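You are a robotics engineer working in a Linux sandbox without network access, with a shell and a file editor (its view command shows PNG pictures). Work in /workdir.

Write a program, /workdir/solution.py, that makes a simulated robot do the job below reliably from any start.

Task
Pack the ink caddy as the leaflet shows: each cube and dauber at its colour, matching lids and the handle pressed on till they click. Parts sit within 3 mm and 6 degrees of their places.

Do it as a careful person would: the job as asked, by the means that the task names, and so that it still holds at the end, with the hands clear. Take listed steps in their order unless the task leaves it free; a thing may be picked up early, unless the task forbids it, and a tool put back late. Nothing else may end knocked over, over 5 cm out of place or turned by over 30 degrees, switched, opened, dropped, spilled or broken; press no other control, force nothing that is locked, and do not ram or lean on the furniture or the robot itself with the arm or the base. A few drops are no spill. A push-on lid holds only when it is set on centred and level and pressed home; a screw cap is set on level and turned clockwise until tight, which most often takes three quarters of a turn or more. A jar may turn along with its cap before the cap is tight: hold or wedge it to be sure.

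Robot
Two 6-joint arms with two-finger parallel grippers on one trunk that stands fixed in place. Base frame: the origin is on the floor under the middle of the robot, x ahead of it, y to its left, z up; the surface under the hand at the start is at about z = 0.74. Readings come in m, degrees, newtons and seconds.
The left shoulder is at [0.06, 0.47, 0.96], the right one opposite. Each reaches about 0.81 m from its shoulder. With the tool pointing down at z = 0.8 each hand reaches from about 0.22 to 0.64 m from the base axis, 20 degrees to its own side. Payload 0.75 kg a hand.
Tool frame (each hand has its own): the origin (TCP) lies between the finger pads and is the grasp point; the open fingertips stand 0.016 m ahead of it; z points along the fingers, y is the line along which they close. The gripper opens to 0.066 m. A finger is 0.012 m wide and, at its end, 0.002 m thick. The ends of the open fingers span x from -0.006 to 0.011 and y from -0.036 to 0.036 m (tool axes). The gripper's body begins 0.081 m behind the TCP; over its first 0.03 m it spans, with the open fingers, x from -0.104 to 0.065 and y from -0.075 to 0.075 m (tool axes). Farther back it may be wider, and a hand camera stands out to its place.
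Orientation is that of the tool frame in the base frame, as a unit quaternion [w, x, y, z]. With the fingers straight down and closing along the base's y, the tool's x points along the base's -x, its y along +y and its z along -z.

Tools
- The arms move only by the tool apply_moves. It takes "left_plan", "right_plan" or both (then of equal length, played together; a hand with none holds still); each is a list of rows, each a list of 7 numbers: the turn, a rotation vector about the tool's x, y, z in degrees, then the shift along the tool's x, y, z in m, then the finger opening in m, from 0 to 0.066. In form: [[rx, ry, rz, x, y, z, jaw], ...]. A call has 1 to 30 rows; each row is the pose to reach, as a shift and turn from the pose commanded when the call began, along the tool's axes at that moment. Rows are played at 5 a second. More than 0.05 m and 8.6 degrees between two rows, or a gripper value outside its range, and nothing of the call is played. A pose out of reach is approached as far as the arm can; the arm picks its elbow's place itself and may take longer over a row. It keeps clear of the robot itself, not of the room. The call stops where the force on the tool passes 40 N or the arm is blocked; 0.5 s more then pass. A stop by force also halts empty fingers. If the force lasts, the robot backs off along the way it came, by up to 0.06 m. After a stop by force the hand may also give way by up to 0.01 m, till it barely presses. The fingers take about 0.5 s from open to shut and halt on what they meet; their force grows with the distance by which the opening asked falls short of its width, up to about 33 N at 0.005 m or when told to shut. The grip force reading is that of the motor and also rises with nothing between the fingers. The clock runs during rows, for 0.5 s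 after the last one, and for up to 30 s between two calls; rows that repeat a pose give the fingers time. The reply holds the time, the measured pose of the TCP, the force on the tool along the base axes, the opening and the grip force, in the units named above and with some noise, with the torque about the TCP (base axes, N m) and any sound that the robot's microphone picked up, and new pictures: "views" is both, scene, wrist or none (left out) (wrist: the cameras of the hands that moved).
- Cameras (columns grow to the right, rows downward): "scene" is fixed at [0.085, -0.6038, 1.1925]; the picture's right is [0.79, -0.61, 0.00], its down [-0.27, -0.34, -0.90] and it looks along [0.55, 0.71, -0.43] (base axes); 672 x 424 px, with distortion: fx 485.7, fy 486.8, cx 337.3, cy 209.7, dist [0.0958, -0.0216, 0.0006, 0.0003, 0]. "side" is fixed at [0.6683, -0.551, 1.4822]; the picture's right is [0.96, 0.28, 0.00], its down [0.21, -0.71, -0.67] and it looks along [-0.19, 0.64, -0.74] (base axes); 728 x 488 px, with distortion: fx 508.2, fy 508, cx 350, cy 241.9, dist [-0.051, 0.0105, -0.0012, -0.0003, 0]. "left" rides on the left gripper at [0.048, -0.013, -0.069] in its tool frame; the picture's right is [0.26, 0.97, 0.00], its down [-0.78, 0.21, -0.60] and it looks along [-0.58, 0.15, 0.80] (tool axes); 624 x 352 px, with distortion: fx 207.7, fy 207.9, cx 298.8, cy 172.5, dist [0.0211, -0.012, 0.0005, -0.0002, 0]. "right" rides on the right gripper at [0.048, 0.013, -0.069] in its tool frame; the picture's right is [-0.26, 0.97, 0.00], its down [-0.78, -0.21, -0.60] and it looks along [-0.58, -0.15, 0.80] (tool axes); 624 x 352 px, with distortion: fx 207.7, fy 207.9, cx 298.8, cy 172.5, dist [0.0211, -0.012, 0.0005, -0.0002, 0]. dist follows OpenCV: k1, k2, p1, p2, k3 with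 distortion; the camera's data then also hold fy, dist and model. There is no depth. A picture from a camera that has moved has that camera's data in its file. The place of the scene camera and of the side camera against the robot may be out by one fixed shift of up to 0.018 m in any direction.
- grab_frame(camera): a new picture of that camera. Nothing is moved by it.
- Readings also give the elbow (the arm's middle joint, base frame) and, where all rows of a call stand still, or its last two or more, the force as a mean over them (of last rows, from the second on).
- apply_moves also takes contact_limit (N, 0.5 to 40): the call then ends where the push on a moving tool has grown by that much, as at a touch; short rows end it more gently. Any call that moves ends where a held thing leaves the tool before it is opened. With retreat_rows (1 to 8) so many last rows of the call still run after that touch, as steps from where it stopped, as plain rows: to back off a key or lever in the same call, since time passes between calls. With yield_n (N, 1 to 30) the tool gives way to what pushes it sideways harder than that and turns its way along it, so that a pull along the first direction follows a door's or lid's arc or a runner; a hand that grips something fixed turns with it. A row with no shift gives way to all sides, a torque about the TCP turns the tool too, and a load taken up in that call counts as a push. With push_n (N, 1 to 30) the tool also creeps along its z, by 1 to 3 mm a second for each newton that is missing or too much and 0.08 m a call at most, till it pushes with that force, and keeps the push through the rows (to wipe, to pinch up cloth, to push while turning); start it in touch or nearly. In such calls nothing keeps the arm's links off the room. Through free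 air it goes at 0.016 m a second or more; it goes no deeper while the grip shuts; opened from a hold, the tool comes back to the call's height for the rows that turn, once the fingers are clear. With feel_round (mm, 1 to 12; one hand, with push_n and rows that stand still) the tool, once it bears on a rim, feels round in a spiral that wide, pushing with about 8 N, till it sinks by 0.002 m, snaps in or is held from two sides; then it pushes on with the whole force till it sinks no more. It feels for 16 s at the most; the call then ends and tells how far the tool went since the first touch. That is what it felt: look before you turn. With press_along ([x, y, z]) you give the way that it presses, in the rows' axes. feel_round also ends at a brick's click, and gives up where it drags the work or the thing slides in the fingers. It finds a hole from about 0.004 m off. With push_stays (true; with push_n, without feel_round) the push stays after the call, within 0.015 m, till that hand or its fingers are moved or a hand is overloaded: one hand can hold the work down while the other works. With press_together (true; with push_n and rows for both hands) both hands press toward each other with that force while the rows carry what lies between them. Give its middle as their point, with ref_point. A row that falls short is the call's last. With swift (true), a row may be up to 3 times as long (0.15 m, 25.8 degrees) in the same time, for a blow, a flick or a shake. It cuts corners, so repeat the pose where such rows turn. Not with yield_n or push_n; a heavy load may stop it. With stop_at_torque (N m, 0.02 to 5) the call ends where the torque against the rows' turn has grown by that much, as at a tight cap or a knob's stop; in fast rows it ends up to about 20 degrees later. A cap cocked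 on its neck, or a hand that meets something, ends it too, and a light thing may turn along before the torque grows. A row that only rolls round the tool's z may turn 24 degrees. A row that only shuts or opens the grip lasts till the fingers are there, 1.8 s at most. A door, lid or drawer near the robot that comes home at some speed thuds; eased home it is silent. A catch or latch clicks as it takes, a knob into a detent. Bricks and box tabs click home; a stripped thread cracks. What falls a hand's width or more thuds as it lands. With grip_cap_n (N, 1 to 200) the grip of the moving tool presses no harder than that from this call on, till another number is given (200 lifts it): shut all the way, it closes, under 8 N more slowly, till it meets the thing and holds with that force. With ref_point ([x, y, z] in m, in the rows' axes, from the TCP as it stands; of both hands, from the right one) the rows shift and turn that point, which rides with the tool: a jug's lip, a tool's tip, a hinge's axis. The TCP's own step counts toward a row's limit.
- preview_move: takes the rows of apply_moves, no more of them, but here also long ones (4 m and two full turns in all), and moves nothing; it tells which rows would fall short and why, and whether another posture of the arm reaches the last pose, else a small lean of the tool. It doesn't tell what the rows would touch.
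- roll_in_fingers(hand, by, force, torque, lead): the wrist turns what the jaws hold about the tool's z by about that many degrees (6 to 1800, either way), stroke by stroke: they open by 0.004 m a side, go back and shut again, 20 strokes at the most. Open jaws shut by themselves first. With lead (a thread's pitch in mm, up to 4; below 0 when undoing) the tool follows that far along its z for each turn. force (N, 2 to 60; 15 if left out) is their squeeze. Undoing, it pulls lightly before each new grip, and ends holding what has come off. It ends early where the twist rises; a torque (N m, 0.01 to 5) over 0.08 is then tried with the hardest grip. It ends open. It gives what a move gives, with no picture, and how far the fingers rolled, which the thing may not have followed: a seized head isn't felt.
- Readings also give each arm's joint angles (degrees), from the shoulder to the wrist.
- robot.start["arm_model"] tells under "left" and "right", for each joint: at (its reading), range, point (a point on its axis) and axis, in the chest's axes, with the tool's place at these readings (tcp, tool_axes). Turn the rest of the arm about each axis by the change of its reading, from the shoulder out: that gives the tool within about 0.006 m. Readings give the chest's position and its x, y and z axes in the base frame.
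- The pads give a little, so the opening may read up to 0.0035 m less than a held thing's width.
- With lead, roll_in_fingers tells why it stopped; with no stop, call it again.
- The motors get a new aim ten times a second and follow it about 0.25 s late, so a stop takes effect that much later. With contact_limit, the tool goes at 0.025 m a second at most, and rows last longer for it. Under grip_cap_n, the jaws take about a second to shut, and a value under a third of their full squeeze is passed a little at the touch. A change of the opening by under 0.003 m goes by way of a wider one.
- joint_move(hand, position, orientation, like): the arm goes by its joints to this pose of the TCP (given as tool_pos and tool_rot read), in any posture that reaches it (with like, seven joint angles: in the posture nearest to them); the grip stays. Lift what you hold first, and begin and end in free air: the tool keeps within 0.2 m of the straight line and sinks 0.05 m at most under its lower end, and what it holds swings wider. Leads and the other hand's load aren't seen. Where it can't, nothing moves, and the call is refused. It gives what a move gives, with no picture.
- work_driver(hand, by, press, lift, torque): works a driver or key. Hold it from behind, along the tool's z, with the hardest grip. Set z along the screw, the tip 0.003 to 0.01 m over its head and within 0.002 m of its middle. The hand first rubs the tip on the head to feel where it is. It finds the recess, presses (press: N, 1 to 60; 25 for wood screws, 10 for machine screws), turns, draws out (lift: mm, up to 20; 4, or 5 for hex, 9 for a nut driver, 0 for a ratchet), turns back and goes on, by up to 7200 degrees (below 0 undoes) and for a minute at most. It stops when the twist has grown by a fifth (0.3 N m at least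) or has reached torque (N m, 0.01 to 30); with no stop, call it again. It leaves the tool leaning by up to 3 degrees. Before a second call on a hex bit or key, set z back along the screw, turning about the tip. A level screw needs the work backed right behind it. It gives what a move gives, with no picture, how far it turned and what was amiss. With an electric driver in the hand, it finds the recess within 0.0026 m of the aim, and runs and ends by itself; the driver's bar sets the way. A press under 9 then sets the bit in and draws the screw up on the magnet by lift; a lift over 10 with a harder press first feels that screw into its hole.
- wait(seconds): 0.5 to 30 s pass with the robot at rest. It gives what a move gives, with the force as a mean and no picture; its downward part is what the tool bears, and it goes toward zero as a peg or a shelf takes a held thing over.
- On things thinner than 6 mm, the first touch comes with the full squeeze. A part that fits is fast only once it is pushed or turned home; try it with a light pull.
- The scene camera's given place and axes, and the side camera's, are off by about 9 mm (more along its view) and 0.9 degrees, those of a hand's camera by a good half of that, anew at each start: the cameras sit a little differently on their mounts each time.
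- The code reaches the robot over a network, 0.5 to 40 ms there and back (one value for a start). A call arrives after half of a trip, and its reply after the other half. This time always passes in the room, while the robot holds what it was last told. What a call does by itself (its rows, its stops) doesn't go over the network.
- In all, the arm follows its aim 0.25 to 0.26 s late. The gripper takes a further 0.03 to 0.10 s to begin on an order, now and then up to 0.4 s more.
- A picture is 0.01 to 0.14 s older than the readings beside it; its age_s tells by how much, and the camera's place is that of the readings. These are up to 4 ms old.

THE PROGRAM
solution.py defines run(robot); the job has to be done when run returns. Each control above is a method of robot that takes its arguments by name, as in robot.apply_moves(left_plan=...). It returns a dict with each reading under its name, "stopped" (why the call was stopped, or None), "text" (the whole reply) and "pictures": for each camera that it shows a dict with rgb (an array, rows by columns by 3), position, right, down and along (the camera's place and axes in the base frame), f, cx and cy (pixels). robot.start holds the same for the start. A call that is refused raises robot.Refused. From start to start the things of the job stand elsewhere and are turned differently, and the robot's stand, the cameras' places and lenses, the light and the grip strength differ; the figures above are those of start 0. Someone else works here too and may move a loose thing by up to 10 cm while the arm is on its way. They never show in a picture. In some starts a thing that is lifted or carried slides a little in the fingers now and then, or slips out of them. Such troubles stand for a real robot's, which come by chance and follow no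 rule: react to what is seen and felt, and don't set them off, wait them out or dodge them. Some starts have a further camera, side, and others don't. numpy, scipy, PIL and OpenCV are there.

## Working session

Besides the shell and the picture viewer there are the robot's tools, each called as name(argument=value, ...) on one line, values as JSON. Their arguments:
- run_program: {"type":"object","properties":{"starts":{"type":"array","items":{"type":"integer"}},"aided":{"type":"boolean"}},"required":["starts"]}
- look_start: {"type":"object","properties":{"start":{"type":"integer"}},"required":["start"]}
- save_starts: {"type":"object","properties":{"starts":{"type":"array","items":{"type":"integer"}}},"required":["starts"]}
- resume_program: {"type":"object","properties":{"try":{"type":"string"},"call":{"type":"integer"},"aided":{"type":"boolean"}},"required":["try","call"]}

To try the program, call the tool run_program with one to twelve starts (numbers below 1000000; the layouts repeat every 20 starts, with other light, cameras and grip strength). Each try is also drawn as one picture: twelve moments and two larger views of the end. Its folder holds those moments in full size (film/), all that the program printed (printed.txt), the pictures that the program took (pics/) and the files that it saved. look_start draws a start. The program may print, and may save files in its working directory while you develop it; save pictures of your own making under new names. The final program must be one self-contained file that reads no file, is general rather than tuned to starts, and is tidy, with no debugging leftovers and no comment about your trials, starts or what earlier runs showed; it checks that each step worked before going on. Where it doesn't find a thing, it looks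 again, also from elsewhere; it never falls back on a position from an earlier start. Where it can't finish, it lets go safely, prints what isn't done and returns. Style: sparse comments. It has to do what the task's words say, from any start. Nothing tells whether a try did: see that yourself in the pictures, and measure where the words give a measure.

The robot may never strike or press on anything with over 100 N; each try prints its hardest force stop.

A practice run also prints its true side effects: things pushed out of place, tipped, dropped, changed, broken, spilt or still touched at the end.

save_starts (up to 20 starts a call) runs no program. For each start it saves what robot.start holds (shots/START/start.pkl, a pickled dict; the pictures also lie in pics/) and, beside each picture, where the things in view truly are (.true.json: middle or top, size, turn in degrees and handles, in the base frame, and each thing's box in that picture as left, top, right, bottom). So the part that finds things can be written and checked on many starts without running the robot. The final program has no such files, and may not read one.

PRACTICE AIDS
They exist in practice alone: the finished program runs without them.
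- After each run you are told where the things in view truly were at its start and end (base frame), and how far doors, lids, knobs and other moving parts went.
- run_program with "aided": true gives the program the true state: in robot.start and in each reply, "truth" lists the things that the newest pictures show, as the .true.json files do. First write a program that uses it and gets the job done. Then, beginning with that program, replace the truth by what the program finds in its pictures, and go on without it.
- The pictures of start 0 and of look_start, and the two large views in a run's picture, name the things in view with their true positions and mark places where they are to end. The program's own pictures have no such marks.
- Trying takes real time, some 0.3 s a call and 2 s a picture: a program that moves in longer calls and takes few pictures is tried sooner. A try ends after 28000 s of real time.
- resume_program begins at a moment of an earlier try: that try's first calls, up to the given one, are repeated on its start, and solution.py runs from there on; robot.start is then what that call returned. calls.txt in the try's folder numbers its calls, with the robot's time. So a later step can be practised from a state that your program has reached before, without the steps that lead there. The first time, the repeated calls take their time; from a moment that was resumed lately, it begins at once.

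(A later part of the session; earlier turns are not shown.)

```bash
cd /workdir && ls && cat cfg.py && wc -l src/* && ls runs | tail -5 && ls runs/032_start48 && tail -60 runs/032_start48/log.txt
```

```text
C7.pkl
__pycache__
a1.py
a10.py
a11.py
a12.py
a13.py
a2.py
a3.py
a4.py
a5.py
a6.py
a7.py
a8.py
a9.py
b1.py
b10.py
b11.py
b12.py
b13.py
b14.py
b15.py
b16.py
b17.py
b2.py
b3.py
b4.py
b5.py
b6.py
b7.py
b8.py
b9.py
bench
bench.py
c7.pkl
caddyfit.pkl
cal0.pkl
cal7.pkl
cfg.py
dev
dv.py
e1.py
e2.py
ed.py
ev.py
exp1.py
exp10.py
exp11.py
exp12.py
exp2.py
exp3.py
exp4.py
exp5.py
exp6.py
exp7.py
exp8.py
exp9.py
exp_common.py
fitcaddy.py
handle.pkl
held2.pkl
lg.py
m7.pkl
mk.sh
mkbench.py
mont.py
p1.py
p2.py
p3.py
p4.py
p5.py
p6.py
p7.py
pics
rec.py
runs
shots
show_truth.py
solution.py
src
src_ctx11
src_ctx4
src_ctx5
src_ctx7
src_ctx8
start0
state1.pkl
state2.pkl
sv.py
t1.py
t10.py
t11.py
t12.py
t13.py
t14.py
t15.py
t16.py
t17.py
t18.py
t19.py
t2.py
t20.py
t21.py
t22.py
t23.py
t24.py
t25.py
t26.py
t27.py
t28.py
t29.py
t3.py
t30.py
t4.py
t5.py
t6.py
t7.py
t8.py
t9.py
u1.py
u10.py
u11.py
u12.py
u13.py
u14.py
u15.py
u16.py
u17.py
u18.py
u19.py
u2.py
u3.py
u4.py
u5.py
u6.py
u7.py
u8.py
u9.py
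v
w1.py
w2.py
w3.py
w4.py
w5.py
x1.py
x2.py
x3.py
y1.py
y10.py
y11.py
y12.py
y2.py
y3.py
y4.py
y5.py
y6.py
y7.py
y8.py
y9.py
z1.py
z2.py
z3.py
z4.py
z5.py
resume=("028_start48",473); most=600
   213 src/a_geometry.py
   196 src/b_vision.py
   151 src/c_caddy.py
    76 src/d_hand.py
    66 src/e_calibration.py
   298 src/f_parts.py
   182 src/g_arm.py
   244 src/h_scene.py
   161 src/i_plan.py
   461 src/j_job.py
  2048 total
028_start59
029_start53
030_start53
031_start53
032_start48
calls.txt
events.pkl
film
film.png
log.txt
pics
printed.txt
solution.py
 592 1216.0    45     fit sight_caddy 0.48 45 [-6.3  0.5  0.9][0.3 0.2 0.1]
 594 1219.4    46     fit sight_caddy 0.56 75 [-6.8  0.2  1.3][-0.3  0.2  0.1]
 596 1222.8    47     fit sight_caddy 0.58 61 [-6.5  0.4  0.8][0.3 0.1 0.1]
 598 1227.0    48     fit sight_caddy 0.52 56 [-6.4  0.4  1.9][-0.1  0.7 -0. ]
 598 1227.0    49   SETBACK the caddy is not to be seen
 601 1231.0    49 Traceback (most recent call last):
  File "solution.py", line 2273, in run
    plain_run(REC)
    ~~~~~~~~~^^^^^
  File "solution.py", line 2046, in run
    job.finish()
    ~~~~~~~~~~^^
  File "solution.py", line 2039, in finish
    if self.attempt(self.clear_hands):
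       ~~~~~~~~~~~~^^^^^^^^^^^^^^^^^^
  File "solution.py", line 2002, in attempt
    action(*arguments)
    ~~~~~~^^^^^^^^^^^^
  File "solution.py", line 1638, in clear_hands
    self.travel(self.arms[hand], parking(hand))
    ~~~~~~~~~~~^^^^^^^^^^^^^^^^^^^^^^^^^^^^^^^^
  File "solution.py", line 1633, in travel
    arm.play(best[0])
    ~~~~~~~~^^^^^^^^^
  File "solution.py", line 1129, in play
    self.send(rows[k:k + 30])
    ~~~~~~~~~^^^^^^^^^^^^^^^^
  File "solution.py", line 1101, in send
    self.read(self.robot.apply_moves(**{f"{self.hand}_plan": rows}, views="none"))
              ~~~~~~~~~~~~~~~~~~~~~~^^^^^^^^^^^^^^^^^^^^^^^^^^^^^^^^^^^^^^^^^^^^^
  File "solution.py", line 2078, in call
    raise RuntimeError("dev cut-off")
RuntimeError: dev cut-off

 601 1231.0    49   SETBACK 2046, in run
    job.finish()
    ~~~~~~~~~~^^
  File "solution.py", line 2039, in finish
    if self.attempt(self.clear_hands):
       ~~~~~~~~~~~~^^^^^^^^^^^^^^^^^^
  File "solution.py", line 2002, in attempt
    action(*arguments)
    ~~~~~~^^^^^^^^^^^^
  File "solution.py", line 1638, in clear_hands
    self.travel(self.arms[hand], parking(hand))
    ~~~~~~~~~~~^^^^^^^^^^^^^^^^^^^^^^^^^^^^^^^^
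  File "solution.py", line 1633, in travel
    arm.play(best[0])
    ~~~~~~~~^^^^^^^^^
  File "solution.py", line 1129, in play
    self.send(rows[k:k + 30])
    ~~~~~~~~~^^^^^^^^^^^^^^^^
  File "solution.py", line 1101, in send
    self.read(self.robot.apply_moves(**{f"{self.hand}_plan": rows}, views="none"))
              ~~~~~~~~~~~~~~~~~~~~~~^^^^^^^^^^^^^^^^^^^^^^^^^^^^^^^^^^^^^^^^^^^^^
  File "solution.py", line 2078, in call
    raise RuntimeError("dev cut-off")
RuntimeError: dev cut-off

 601 1231.0    49 end
```

```bash
cd /workdir && cat src/j_job.py
```

```text
# ---------------------------------------------------------------- the job

SURVEY = {"right": [(0.58, -0.15), (0.56, -0.36), (0.45, -0.36), (0.45, -0.15), (0.32, -0.13), (0.32, -0.36)],
          "left": [(0.32, 0.18), (0.48, 0.2), (0.65, 0.23), (0.67, 0.43), (0.49, 0.43), (0.34, 0.42)]}
OUTSKIRTS = [(0.52, 0.03), (0.33, 0), (0.76, 0.36), (0.6, 0.55), (0.42, 0.56), (0.68, -0.26), (0.5, -0.52), (0.34, -0.52)]
NUDGES = np.array([(0, 0), (0, 0), (1.5, 0), (-1.5, 0), (0, 1.5), (0, -1.5)]) * MM
MOST_MOVES = 12


class Job:
    def __init__(self, robot):
        self.robot, self.calibration, self.scene = robot, Calibration(), Scene()
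        self.planner = Planner(self.scene, self.calibration)
        self.arms = {hand: Arm(robot, hand, self.calibration) for hand in SIDE}
        self.marks, self.random = itertools.count(), np.random.default_rng(0)
        self.arm, self.caddy_known, self.troubled = self.arms["left"], False, False

    @property
    def clicks(self):
        """How many parts have been heard to click on and not to come off."""
        return sum(arm.clicks for arm in self.arms.values())

    @property
    def latched(self):
        return [part for part in self.scene.parts if part.packed and part.clicks]

    @property
    def hands(self):
        """Both hands; first the one that travelled last."""
        return sorted(SIDE, key=lambda hand: hand != self.arm.hand)

    # getting about

    def travel(self, arm, T):
        """Goes to a pose, as low as it can while keeping well clear of everything."""
        outline, obstacles, start, best = arm.outline(), self.scene.obstacles(), arm.target, (None, -np.inf)
        for height in TABLE + np.arange(0.075, 0.25, 0.015):
            ends = [moved(A, max(0, height - apply(A, outline)[:, 2].min()) * Z) for A in (start, T)]
            path = arc(arm.hand, *arm.joints_for(np.array(ends)))
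            points = apply(np.array([self.calibration.tool(arm.hand, q) for q in path]), outline)
            room = min(points[..., 2].min() - TABLE - 0.05, gaps(obstacles, points).min())
            best = better(best, (arm.line(start, ends[0]) + path + arm.line(ends[1], T), room - height / 50))
            if room > 0.014:
                break
        self.arm = arm
        arm.play(best[0])

    def clear_hands(self):
        for hand in self.hands:
            if not self.arms[hand].parked:
                self.travel(self.arms[hand], parking(hand))

    def use(self, hand):
        """Gives an arm to work with, once the other is out of its way."""
        if not self.arms[OTHER[hand]].parked:
            self.clear_hands()
        return self.arms[hand]

    def behold(self, spot, distance, swerve=0, hands=tuple(SIDE)):
        hand, tool = self.planner.vantage(np.array([*spot[:2], TABLE + 0.01]), distance, swerve, hands)
        arm = self.use(hand)
        arm.jaw = OPEN
        self.travel(arm, tool)
        return arm.look()

    # looking

    def learn_mount(self, arm):
        best = Fit(None)
        for heading in (0, 30, -30, 60):
            arm.play(arc(arm.hand, arm.aim, arm.joints_for(parking(arm.hand) @ frame(rz(rad(heading))))))
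            best = max(best, fit_fingers(arm.picture(), arm.hand), key=lambda fit: fit.share)
            if best.share > 0.85:
                break
        if best.share < 0.75:
            raise Setback(f"the {arm.hand} camera doesn't show the fingers")
        self.calibration.add_fingers(arm.hand, best)

    def sight_caddy(self, hand, mark, guess, stations):
        """Looks at the caddy from these distances and sides, and notes what is seen for the calibration."""
        views, poses = [], []
        for distance, swerve in stations:
            view, fit = self.behold(guess[:3, 3], distance, swerve * SIDE[hand], [hand]), Fit(None)
            if self.scene.caddy is not None:
                fit = fit_pose([view], caddy_edges, guess, spread(3, 10), (10, 8, 6, 4, 3, 2, 2), self.scene.screens(None, guess))
            if fit.share < 0.7:
                fit = max(fit, seek_caddy(view, guess), key=lambda fit: fit.count)
            if fit.share > 0.55 and fit.count > 80 or fit.share > 0.68 and fit.count > 45:
                self.calibration.add_sighting(mark, view, fit)
                self.scene.put_caddy(fit.pose)
                guess, views, poses = self.scene.caddy, views + [view], poses + [fit.pose]
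                if len(views) == 2:
                    self.calibration.whites.setdefault(hand, caddy_white(views, poses))
                    return views
        raise CaddyLost("the caddy is not to be seen")

    def locate_caddy(self, guess):
        """Finds the caddy with both hands, calibrates them on it and reads its colours."""
        mark, views = next(self.marks), []
        for hand in self.hands:
            views += self.sight_caddy(hand, mark, guess, [(0.18, 30), (0.12, -20), (0.22, 0), (0.15, 10), (0.26, -30)])
            guess = self.scene.caddy
        self.recalibrate(views)
        if not self.calibration.agrees(mark):
            self.calibration.forget(mark)
            raise CaddyLost("the views of the caddy disagree")
        self.scene.put_caddy(self.calibration.pose_of(mark))
        self.scene.assign(read_slots(views, self.scene.caddy))
        self.caddy_known = True
        return mark, views

    def recalibrate(self, views):
        self.calibration.solve()
        for view in views:
            self.calibration.place(view)

    def survey(self):
        scene = self.scene
        for arm in self.arms.values():
            self.learn_mount(arm)
        mark, views = self.locate_caddy(flat(0.5, 0.02))
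        for hand in self.hands:
            views += [self.behold(spot, 0.18, 15 * SIDE[hand], [hand]) for spot in SURVEY[hand]]
        for hand, mat in scene.mats.items():
            mat.pose = seek_mat(views, hand)
            for view in views:
                fit = fit_pose([view], mat.edges, mat.pose, spread(1, 6), (10, 8, 6, 4, 3, 2, 2))
                if fit.share > 0.6 and fit.count > 40:
                    self.calibration.add_sighting(hand, view, fit)
        self.recalibrate(views)
        scene.put_caddy(self.calibration.pose_of(mark))
        scene.leaflet = seek_leaflet(views)
        for hand, mat in scene.mats.items():
            if hand not in self.calibration.places:
                raise Setback(f"the {hand} mat is not to be seen")
            mat.pose = self.calibration.pose_of(hand)
        scene.handle.pose, scene.handle.lost = scene.seats(scene.handle)[0], False
        for part in scene.parts[:-1]:
            pose, score = scene.find(part, views)
            if score > FOUND:
                part.pose, part.lost = pose, False
            self.robot.wait(seconds=0.5)

    def search(self, part):
        """Looks for a part, from where it was last or the like of it lie outward; what is seen is checked from another side."""
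        scene, best = self.scene, (None, FOUND)
        start = scene.mats["right" if part.clicks else "left"].pose[:2, 3] if part.pose is None else part.middle[:2]
        for spot in sorted([start, *SURVEY["left"], *SURVEY["right"], *OUTSKIRTS], key=lambda spot: norm(start - spot)):
            swerve = self.random.uniform(10, 35) * self.random.choice((1, -1))
            view = self.behold(spot + self.random.uniform(-0.02, 0.02, 2), 0.15 + part.height / 2, swerve)
            pose, score = scene.find(part, [view]) if part.pose is None else scene.trace(part, part.pose, [view], np.inf)
            if score > 0.7 * FOUND:
                second = self.behold(pose[:3, 3], 0.11 + part.height / 2, -swerve, [view.hand])
                best = better(best, scene.trace(part, pose, [view, second], 0.05))
            if best[1] > SURE:
                break
        if best[0] is None:
            raise Setback("it is not to be seen")
        part.pose, part.lost = best[0], False

    def looks_seated(self, part):
        """Whether a close look from one of several sides shows the part in its place, or none shows it to be missing."""
        scene, verdicts = self.scene, []
        for swerve in (20, -20, 55, -55):
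            if not any(verdicts):
                view = self.behold(apply(scene.caddy, part.place[:3, 3]), 0.13 + 0.05 * scene.handle.handled, swerve)
                verdicts.append(scene.seated(part, view, scene.follow_caddy(view)))
        return any(verdicts) or False not in verdicts

    def inspect(self):
        """Presses home what was heard to come off, and looks the packed parts over; those out of place have to be sought."""
        scene = self.scene
        for part in reversed(self.latched):
            if self.clicks < len(self.latched):
                self.press(part)
        covered = [cube for cube, lid in zip(scene.cubes, scene.lids) if lid.packed]
        verdicts = {part: [] for part in scene.parts if part.packed and part not in covered}
        for hand, swerve in itertools.product(self.hands, (25, -25)):
            if verdicts:
                view = self.behold(scene.caddy[:3, 3], 0.17, swerve * SIDE[hand], [hand])
                caddy = scene.follow_caddy(view)
                verdicts = {part: [*earlier, verdict] for part, earlier in verdicts.items()
                            if not (verdict := scene.seated(part, view, caddy))}
        for part in verdicts:
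            if False in verdicts[part] and not self.looks_seated(part):
                part.packed, part.lost = False, True

    # handling

    def pick(self, arm, part, move):
        scene, grasp = self.scene, move.grasp
        part.pose, arm.jaw, arm.grasp = move.source, move.opening, grasp
        tool = part.pose @ grasp.tool
        self.travel(arm, moved(tool, 0.065 * unit(grasp.way_out(tool) - tool[:3, 2])))
        scene.update(arm.look(), part)
        tool, (distance, angle) = part.pose @ grasp.tool, apart(part.pose, move.source)
        blocked = gaps(scene.things(part), apply(tool[None], gripper(arm.jaw))).min() < 0
        if part.lost or distance > 0.012 or angle > 12 or blocked:
            raise Setback("things are not as they were last seen")
        arm.slide(moved(tool, 0.02 * grasp.way_out(tool)))
        pose, score = scene.trace(part, part.pose, [arm.look()], 0.025)
        distance, angle = apart(pose, part.pose)
        if score < 0.7 * FOUND or distance > 0.012 or angle > 15:
            part.pose, part.lost = (pose, False) if score > FOUND else (part.pose, True)
            raise Setback("it is not as it seemed")
        part.pose, part.handled, tool = pose, True, pose @ grasp.tool
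        arm.slide(moved(tool, 0.016 * grasp.way_out(tool)))
        arm.work([(tool, 0 * Z)], 5 * MM)
        miss = (tool - arm.pose)[:3, 3]
        if 4 * MM < norm(miss - MM * Z) < 8 * MM:
            arm.work([(moved(tool, 0.5 * miss), 0 * Z)], 5 * MM)
        if norm((tool - arm.pose)[:3, 3] - MM * Z) > 4.5 * MM:
            raise Setback("the fingers don't get round it")
        hold = grasp.centred(inv(arm.pose) @ part.pose)
        arm.grip(0)
        if not -3.6 * MM < arm.opening - grasp.width < 0:
            arm.grip(move.opening)
            part.lost = True
            raise Setback("the fingers don't hold it squarely")
        arm.load, arm.hold = part, hold
        part.pose, part.lost = None, True
        arm.slide(moved(arm.pose, 0.025 * upward(tool)), 0.008)

    def check_hold(self, arm, views):
        """Measures how the part sits in the fingers. Gives how well that shows."""
        fit = arm.load.fit_held(views, arm.pose, arm.hold)
        if fit.share > SURE:
            arm.hold = fit.pose
        return fit.share

    def release(self, arm, opening, way, force=0 * Z):
        part = arm.load
        arm.relax(force)
        part.pose, arm.load = arm.pose @ arm.hold, None
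        arm.grip(opening)
        arm.slide(moved(arm.pose, 0.045 * way), 0.015)

    def put_down(self, arm, target):
        part = arm.load
        self.travel(arm, moved(target, 0.018 * Z) @ inv(arm.hold))
        self.check_hold(arm, [arm.look()])
        with suppress(Setback):
            arm.slide(moved(target, 0.01 * Z) @ inv(arm.hold))
            arm.work([(moved(target, -MM * Z) @ inv(arm.hold), -2 * Z)])
        if arm.load:
            self.release(arm, part.width + 13 * MM, -arm.pose[:3, 2])
            part.pose, part.lost = target, False

    def hover(self, arm, place, observer):
        """Brings the load over its place, and measures both. Gives the caddy's pose."""
        scene, part, caddy, plain = self.scene, arm.load, self.scene.caddy, 0
        planned = caddy @ place @ arm.grasp.tool
        for move in (self.travel, Arm.slide, Arm.slide, Arm.slide):
            tool = caddy @ place @ inv(arm.hold)
            tool = moved(tool, (part.depth + 0.016) * Z + part.aside(caddy, tool))
            distance, angle = apart(arm.pose, tool)
            if plain > SURE and distance < 6 * MM and angle < 4:
                break
            if apart(tool, planned)[1] > 25:
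                raise Setback("it has turned in the fingers")
            move(arm, tool if plain > SURE or move is not Arm.slide else moved(tool, 0.012 * Z + self.random.uniform(-8, 8, 3) * MM))
            views, load = [watcher.look() for watcher in (observer, arm) if watcher], part.solids(arm.pose @ arm.hold)
            sights = [scene.follow_caddy(view, load) for view in views]
            caddy = sights[-1]
            for view, seen in zip(views, sights):
                view.pose = caddy @ inv(seen) @ view.pose
            plain = self.check_hold(arm, views)
        if plain < SURE - 0.05 * (1 + part.doubts):
            part.doubts += 1
            raise Setback("it doesn't sit in the fingers as it should")
        return caddy

    def insert(self, arm, place, observer):
        """Sets the load into its place, trying a little to each side where it doesn't go in."""
        part, clicks, deep = arm.load, self.clicks, 0
        for nudge in NUDGES:
            caddy = self.hover(arm, place, observer)
            goal = caddy @ place @ shift(*nudge)
            corner = np.sign(apply(inv(goal), shoulder(arm.hand))) * [1, 1, 0]
            above, entry, *home = [(goal @ pose @ inv(arm.hold), goal[:3, :3] @ force) for pose, force in part.way_in(corner)]

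            def offset():
                return apply(inv(goal), (arm.pose @ arm.hold)[:3, 3])

            def in_line():
                return norm(offset()[:2]) < 6.5 * MM
            arm.settle(above[0])
            arm.work([entry])
            if offset()[2] < max(part.depth - 2 * MM, 9 * MM):
                arm.work(home)
                for force in part.presses:
                    if self.clicks == clicks and offset()[2] > -4 * MM and in_line():
                        arm.work([(home[-1][0], -force * Z)])
                deep += offset()[2] < 2.5 * MM and in_line()
            if self.clicks == clicks and deep <= part.clicks:
                arm.relax()
            if self.clicks > clicks or deep > part.clicks:
                return self.scene.put_caddy(moved(caddy, goal[:3, :3] @ np.clip(offset(), -2.5 * MM, 2.5 * MM)))
            arm.slide(moved(arm.pose, (part.depth + 0.01) * Z), 0.008)
        raise Setback("it doesn't go in")

    def press(self, part):
        """Presses a part that sits in its place home with the shut fingertips. Tells whether it clicked."""
        top, clicks = part.place @ shift(z=part.height), self.clicks
        hand, heading, lean = self.planner.hooking(apply(self.scene.caddy, top[:3, 3]), 0 * Z)
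        arm = self.use(hand)
        arm.jaw = 0

        def touching(caddy, height):
            return pointing(apply(caddy @ top, height * Z), heading, lean) @ shift(*-TIP)
        self.travel(arm, touching(self.scene.caddy, 0.025))
        caddy = self.scene.follow_caddy(arm.look())
        arm.settle(touching(caddy, 5 * MM))
        for force in (3, 12, 18, 25):
            if self.clicks == clicks:
                arm.work([(touching(caddy, -MM), -force * Z)])
        arm.relax()
        arm.slide(moved(arm.pose, 0.04 * Z), 0.01)
        return self.clicks > clicks

    def transfer(self, part, move):
        scene, arm, observer = self.scene, self.use(move.hand), None
        place = inv(scene.caddy) @ move.target
        self.pick(arm, part, move)
        if not move.packs:
            return self.put_down(arm, move.target)
        if part is scene.handle:
            observer = self.arms[OTHER[arm.hand]]
            observer.jaw = OPEN
            self.travel(observer, self.planner.lookout(observer.hand, move.target @ inv(arm.hold)))
        clicks = self.clicks
        self.insert(arm, place, observer)
        self.release(arm, part.width + 9 * MM, Z, -5 * Z * part.clicks)
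        done = self.clicks > clicks
        if not part.clicks:
            with suppress(CaddyLost):
                view = arm.look()
                done = scene.seated(part, view, scene.follow_caddy(view))
        if not (done or self.confirm(part)):
            raise Setback("it isn't firmly in its place")
        scene.note_packed(part)

    def confirm(self, part):
        """Whether a part that lies about in its place is properly there; one that hasn't clicked is pressed home."""
        if part.clicks and self.clicks <= len(self.latched):
            return self.press(part)
        return self.looks_seated(part)

    def draw_caddy(self):
        """Hooks the shut fingers into one of the caddy's holes and pulls it closer."""
        scene = self.scene
        hook, pull, poses = self.planner.haul()
        lane = [CADDY_BOXES[0].placed(pose) for pose in poses[2:]]
        for part in scene.parts:
            if not (part.lost or part.packed) and min(box.distance(apply(part.pose, part.hull)).min() for box in lane) < 0.012:
                move = self.planner.plan(part, lane)
                if move:
                    return self.transfer(part, move)
        hand, heading, lean = self.planner.hooking(apply(scene.caddy, hook), pull)
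        arm = self.use(hand)
        arm.jaw = 0

        def hooked(caddy, height):
            return pointing(apply(caddy, hook + height * Z), heading, lean) @ shift(*-TIP)
        self.travel(arm, hooked(scene.caddy, 0.025))
        caddy = scene.follow_caddy(arm.look())
        arm.settle(hooked(caddy, 3 * MM))
        self.caddy_known, start = False, hooked(caddy, -6 * MM)
        arm.work([(start, -6 * Z)])
        drawing = 6 * unit(pull) - 7 * Z
        arm.work([(start, drawing), (moved(start, pull), drawing)], 6 * MM)
        arm.relax()
        scene.put_caddy(moved(poses[-1], (arm.pose - moved(start, pull))[:3, 3]))
        arm.slide(moved(arm.pose, 0.04 * Z), 0.01)

    def advance(self, part):
        """Does the next thing that is needed to get a part packed."""
        scene = self.scene
        if norm(scene.caddy[:2, 3] - (BERTH, 0)) > 0.045 and not all(dauber.packed for dauber in scene.daubers) and not scene.handle.packed:
            return self.draw_caddy()
        if part.lost:
            self.search(part)
        goal = scene.caddy @ part.place
        distance, angle = apart(goal, part.like(part.pose, goal))
        if distance < 7 * MM and angle < 8 and self.confirm(part):
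            return scene.note_packed(part)
        move = self.planner.plan(part)
        if move:
            return self.transfer(part, move)
        loose = [other for other in scene.parts[:-1] if not (other.lost or other.packed or other is part)]
        for other in sorted(loose, key=lambda other: norm(other.middle - part.middle))[:2]:
            move = norm(other.middle - part.middle) < 0.09 and self.planner.plan(other, part.solids(part.pose))
            if move:
                return self.transfer(other, move)
        part.lost = True
        raise Setback("no way to take it")

    def withdraw(self):
        """Backs off after a setback, and puts down what is still held."""
        last = self.arm
        last.relax()
        last.slide(moved(last.pose, 0.035 * (upward if last.load or not last.grasp else last.grasp.way_out)(last.pose)), 0.01)
        for hand, arm in self.arms.items():
            if arm.load:
                self.put_down(self.use(hand), self.planner.rest_for(arm.load, hand, arm.grasp))
        self.troubled = False

    def attempt(self, action, *arguments):
        """Whether the action came through; what an earlier setback has left undone is put right first."""
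        try:
            if self.troubled:
                self.withdraw()
            if self.scene.caddy is not None and not self.caddy_known:
                self.locate_caddy(self.scene.caddy)
            action(*arguments)
            return True
        except Setback as setback:
            print(", ".join([*map(str, arguments), str(setback)]))
            self.troubled, self.caddy_known = True, self.caddy_known and not isinstance(setback, CaddyLost)
            return False

    def work_through(self, step):
        """Whether all parts of a step got packed; one that gives trouble waits for the others."""
        while waiting := [part for part in step if not part.packed]:
            part = min(waiting, key=lambda part: part.moves // 4)
            if part.moves == MOST_MOVES:
                return False
            part.moves += 1
            self.attempt(self.advance, part)
        return True

    def pack(self):
        """Does the leaflet's steps in their order, and after each puts right what an inspection finds. Tells whether the last found no fault."""
        if not any(self.attempt(self.survey) for _ in range(3)):
            return False
        for part in self.scene.parts:
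            if part.lost:
                self.attempt(self.search, part)
        steps, sound = [], False
        for step in self.scene.steps:
            steps.append(step)
            for _ in range(3):
                if not all(map(self.work_through, steps)):
                    return False
                if sound := self.attempt(self.inspect) and all(part.packed for part in itertools.chain(*steps)):
                    break
        return sound

    def finish(self):
        self.caddy_known = True
        for _ in range(4):
            if self.attempt(self.clear_hands):
                break


def run(robot):
    job = Job(robot)
    sound = job.pack()
    job.finish()
    undone = [str(part) for part in job.scene.parts if not part.packed]
    print("The caddy is packed." if sound else "Not done: " + ", ".join(undone + ["the last inspection"]))
```

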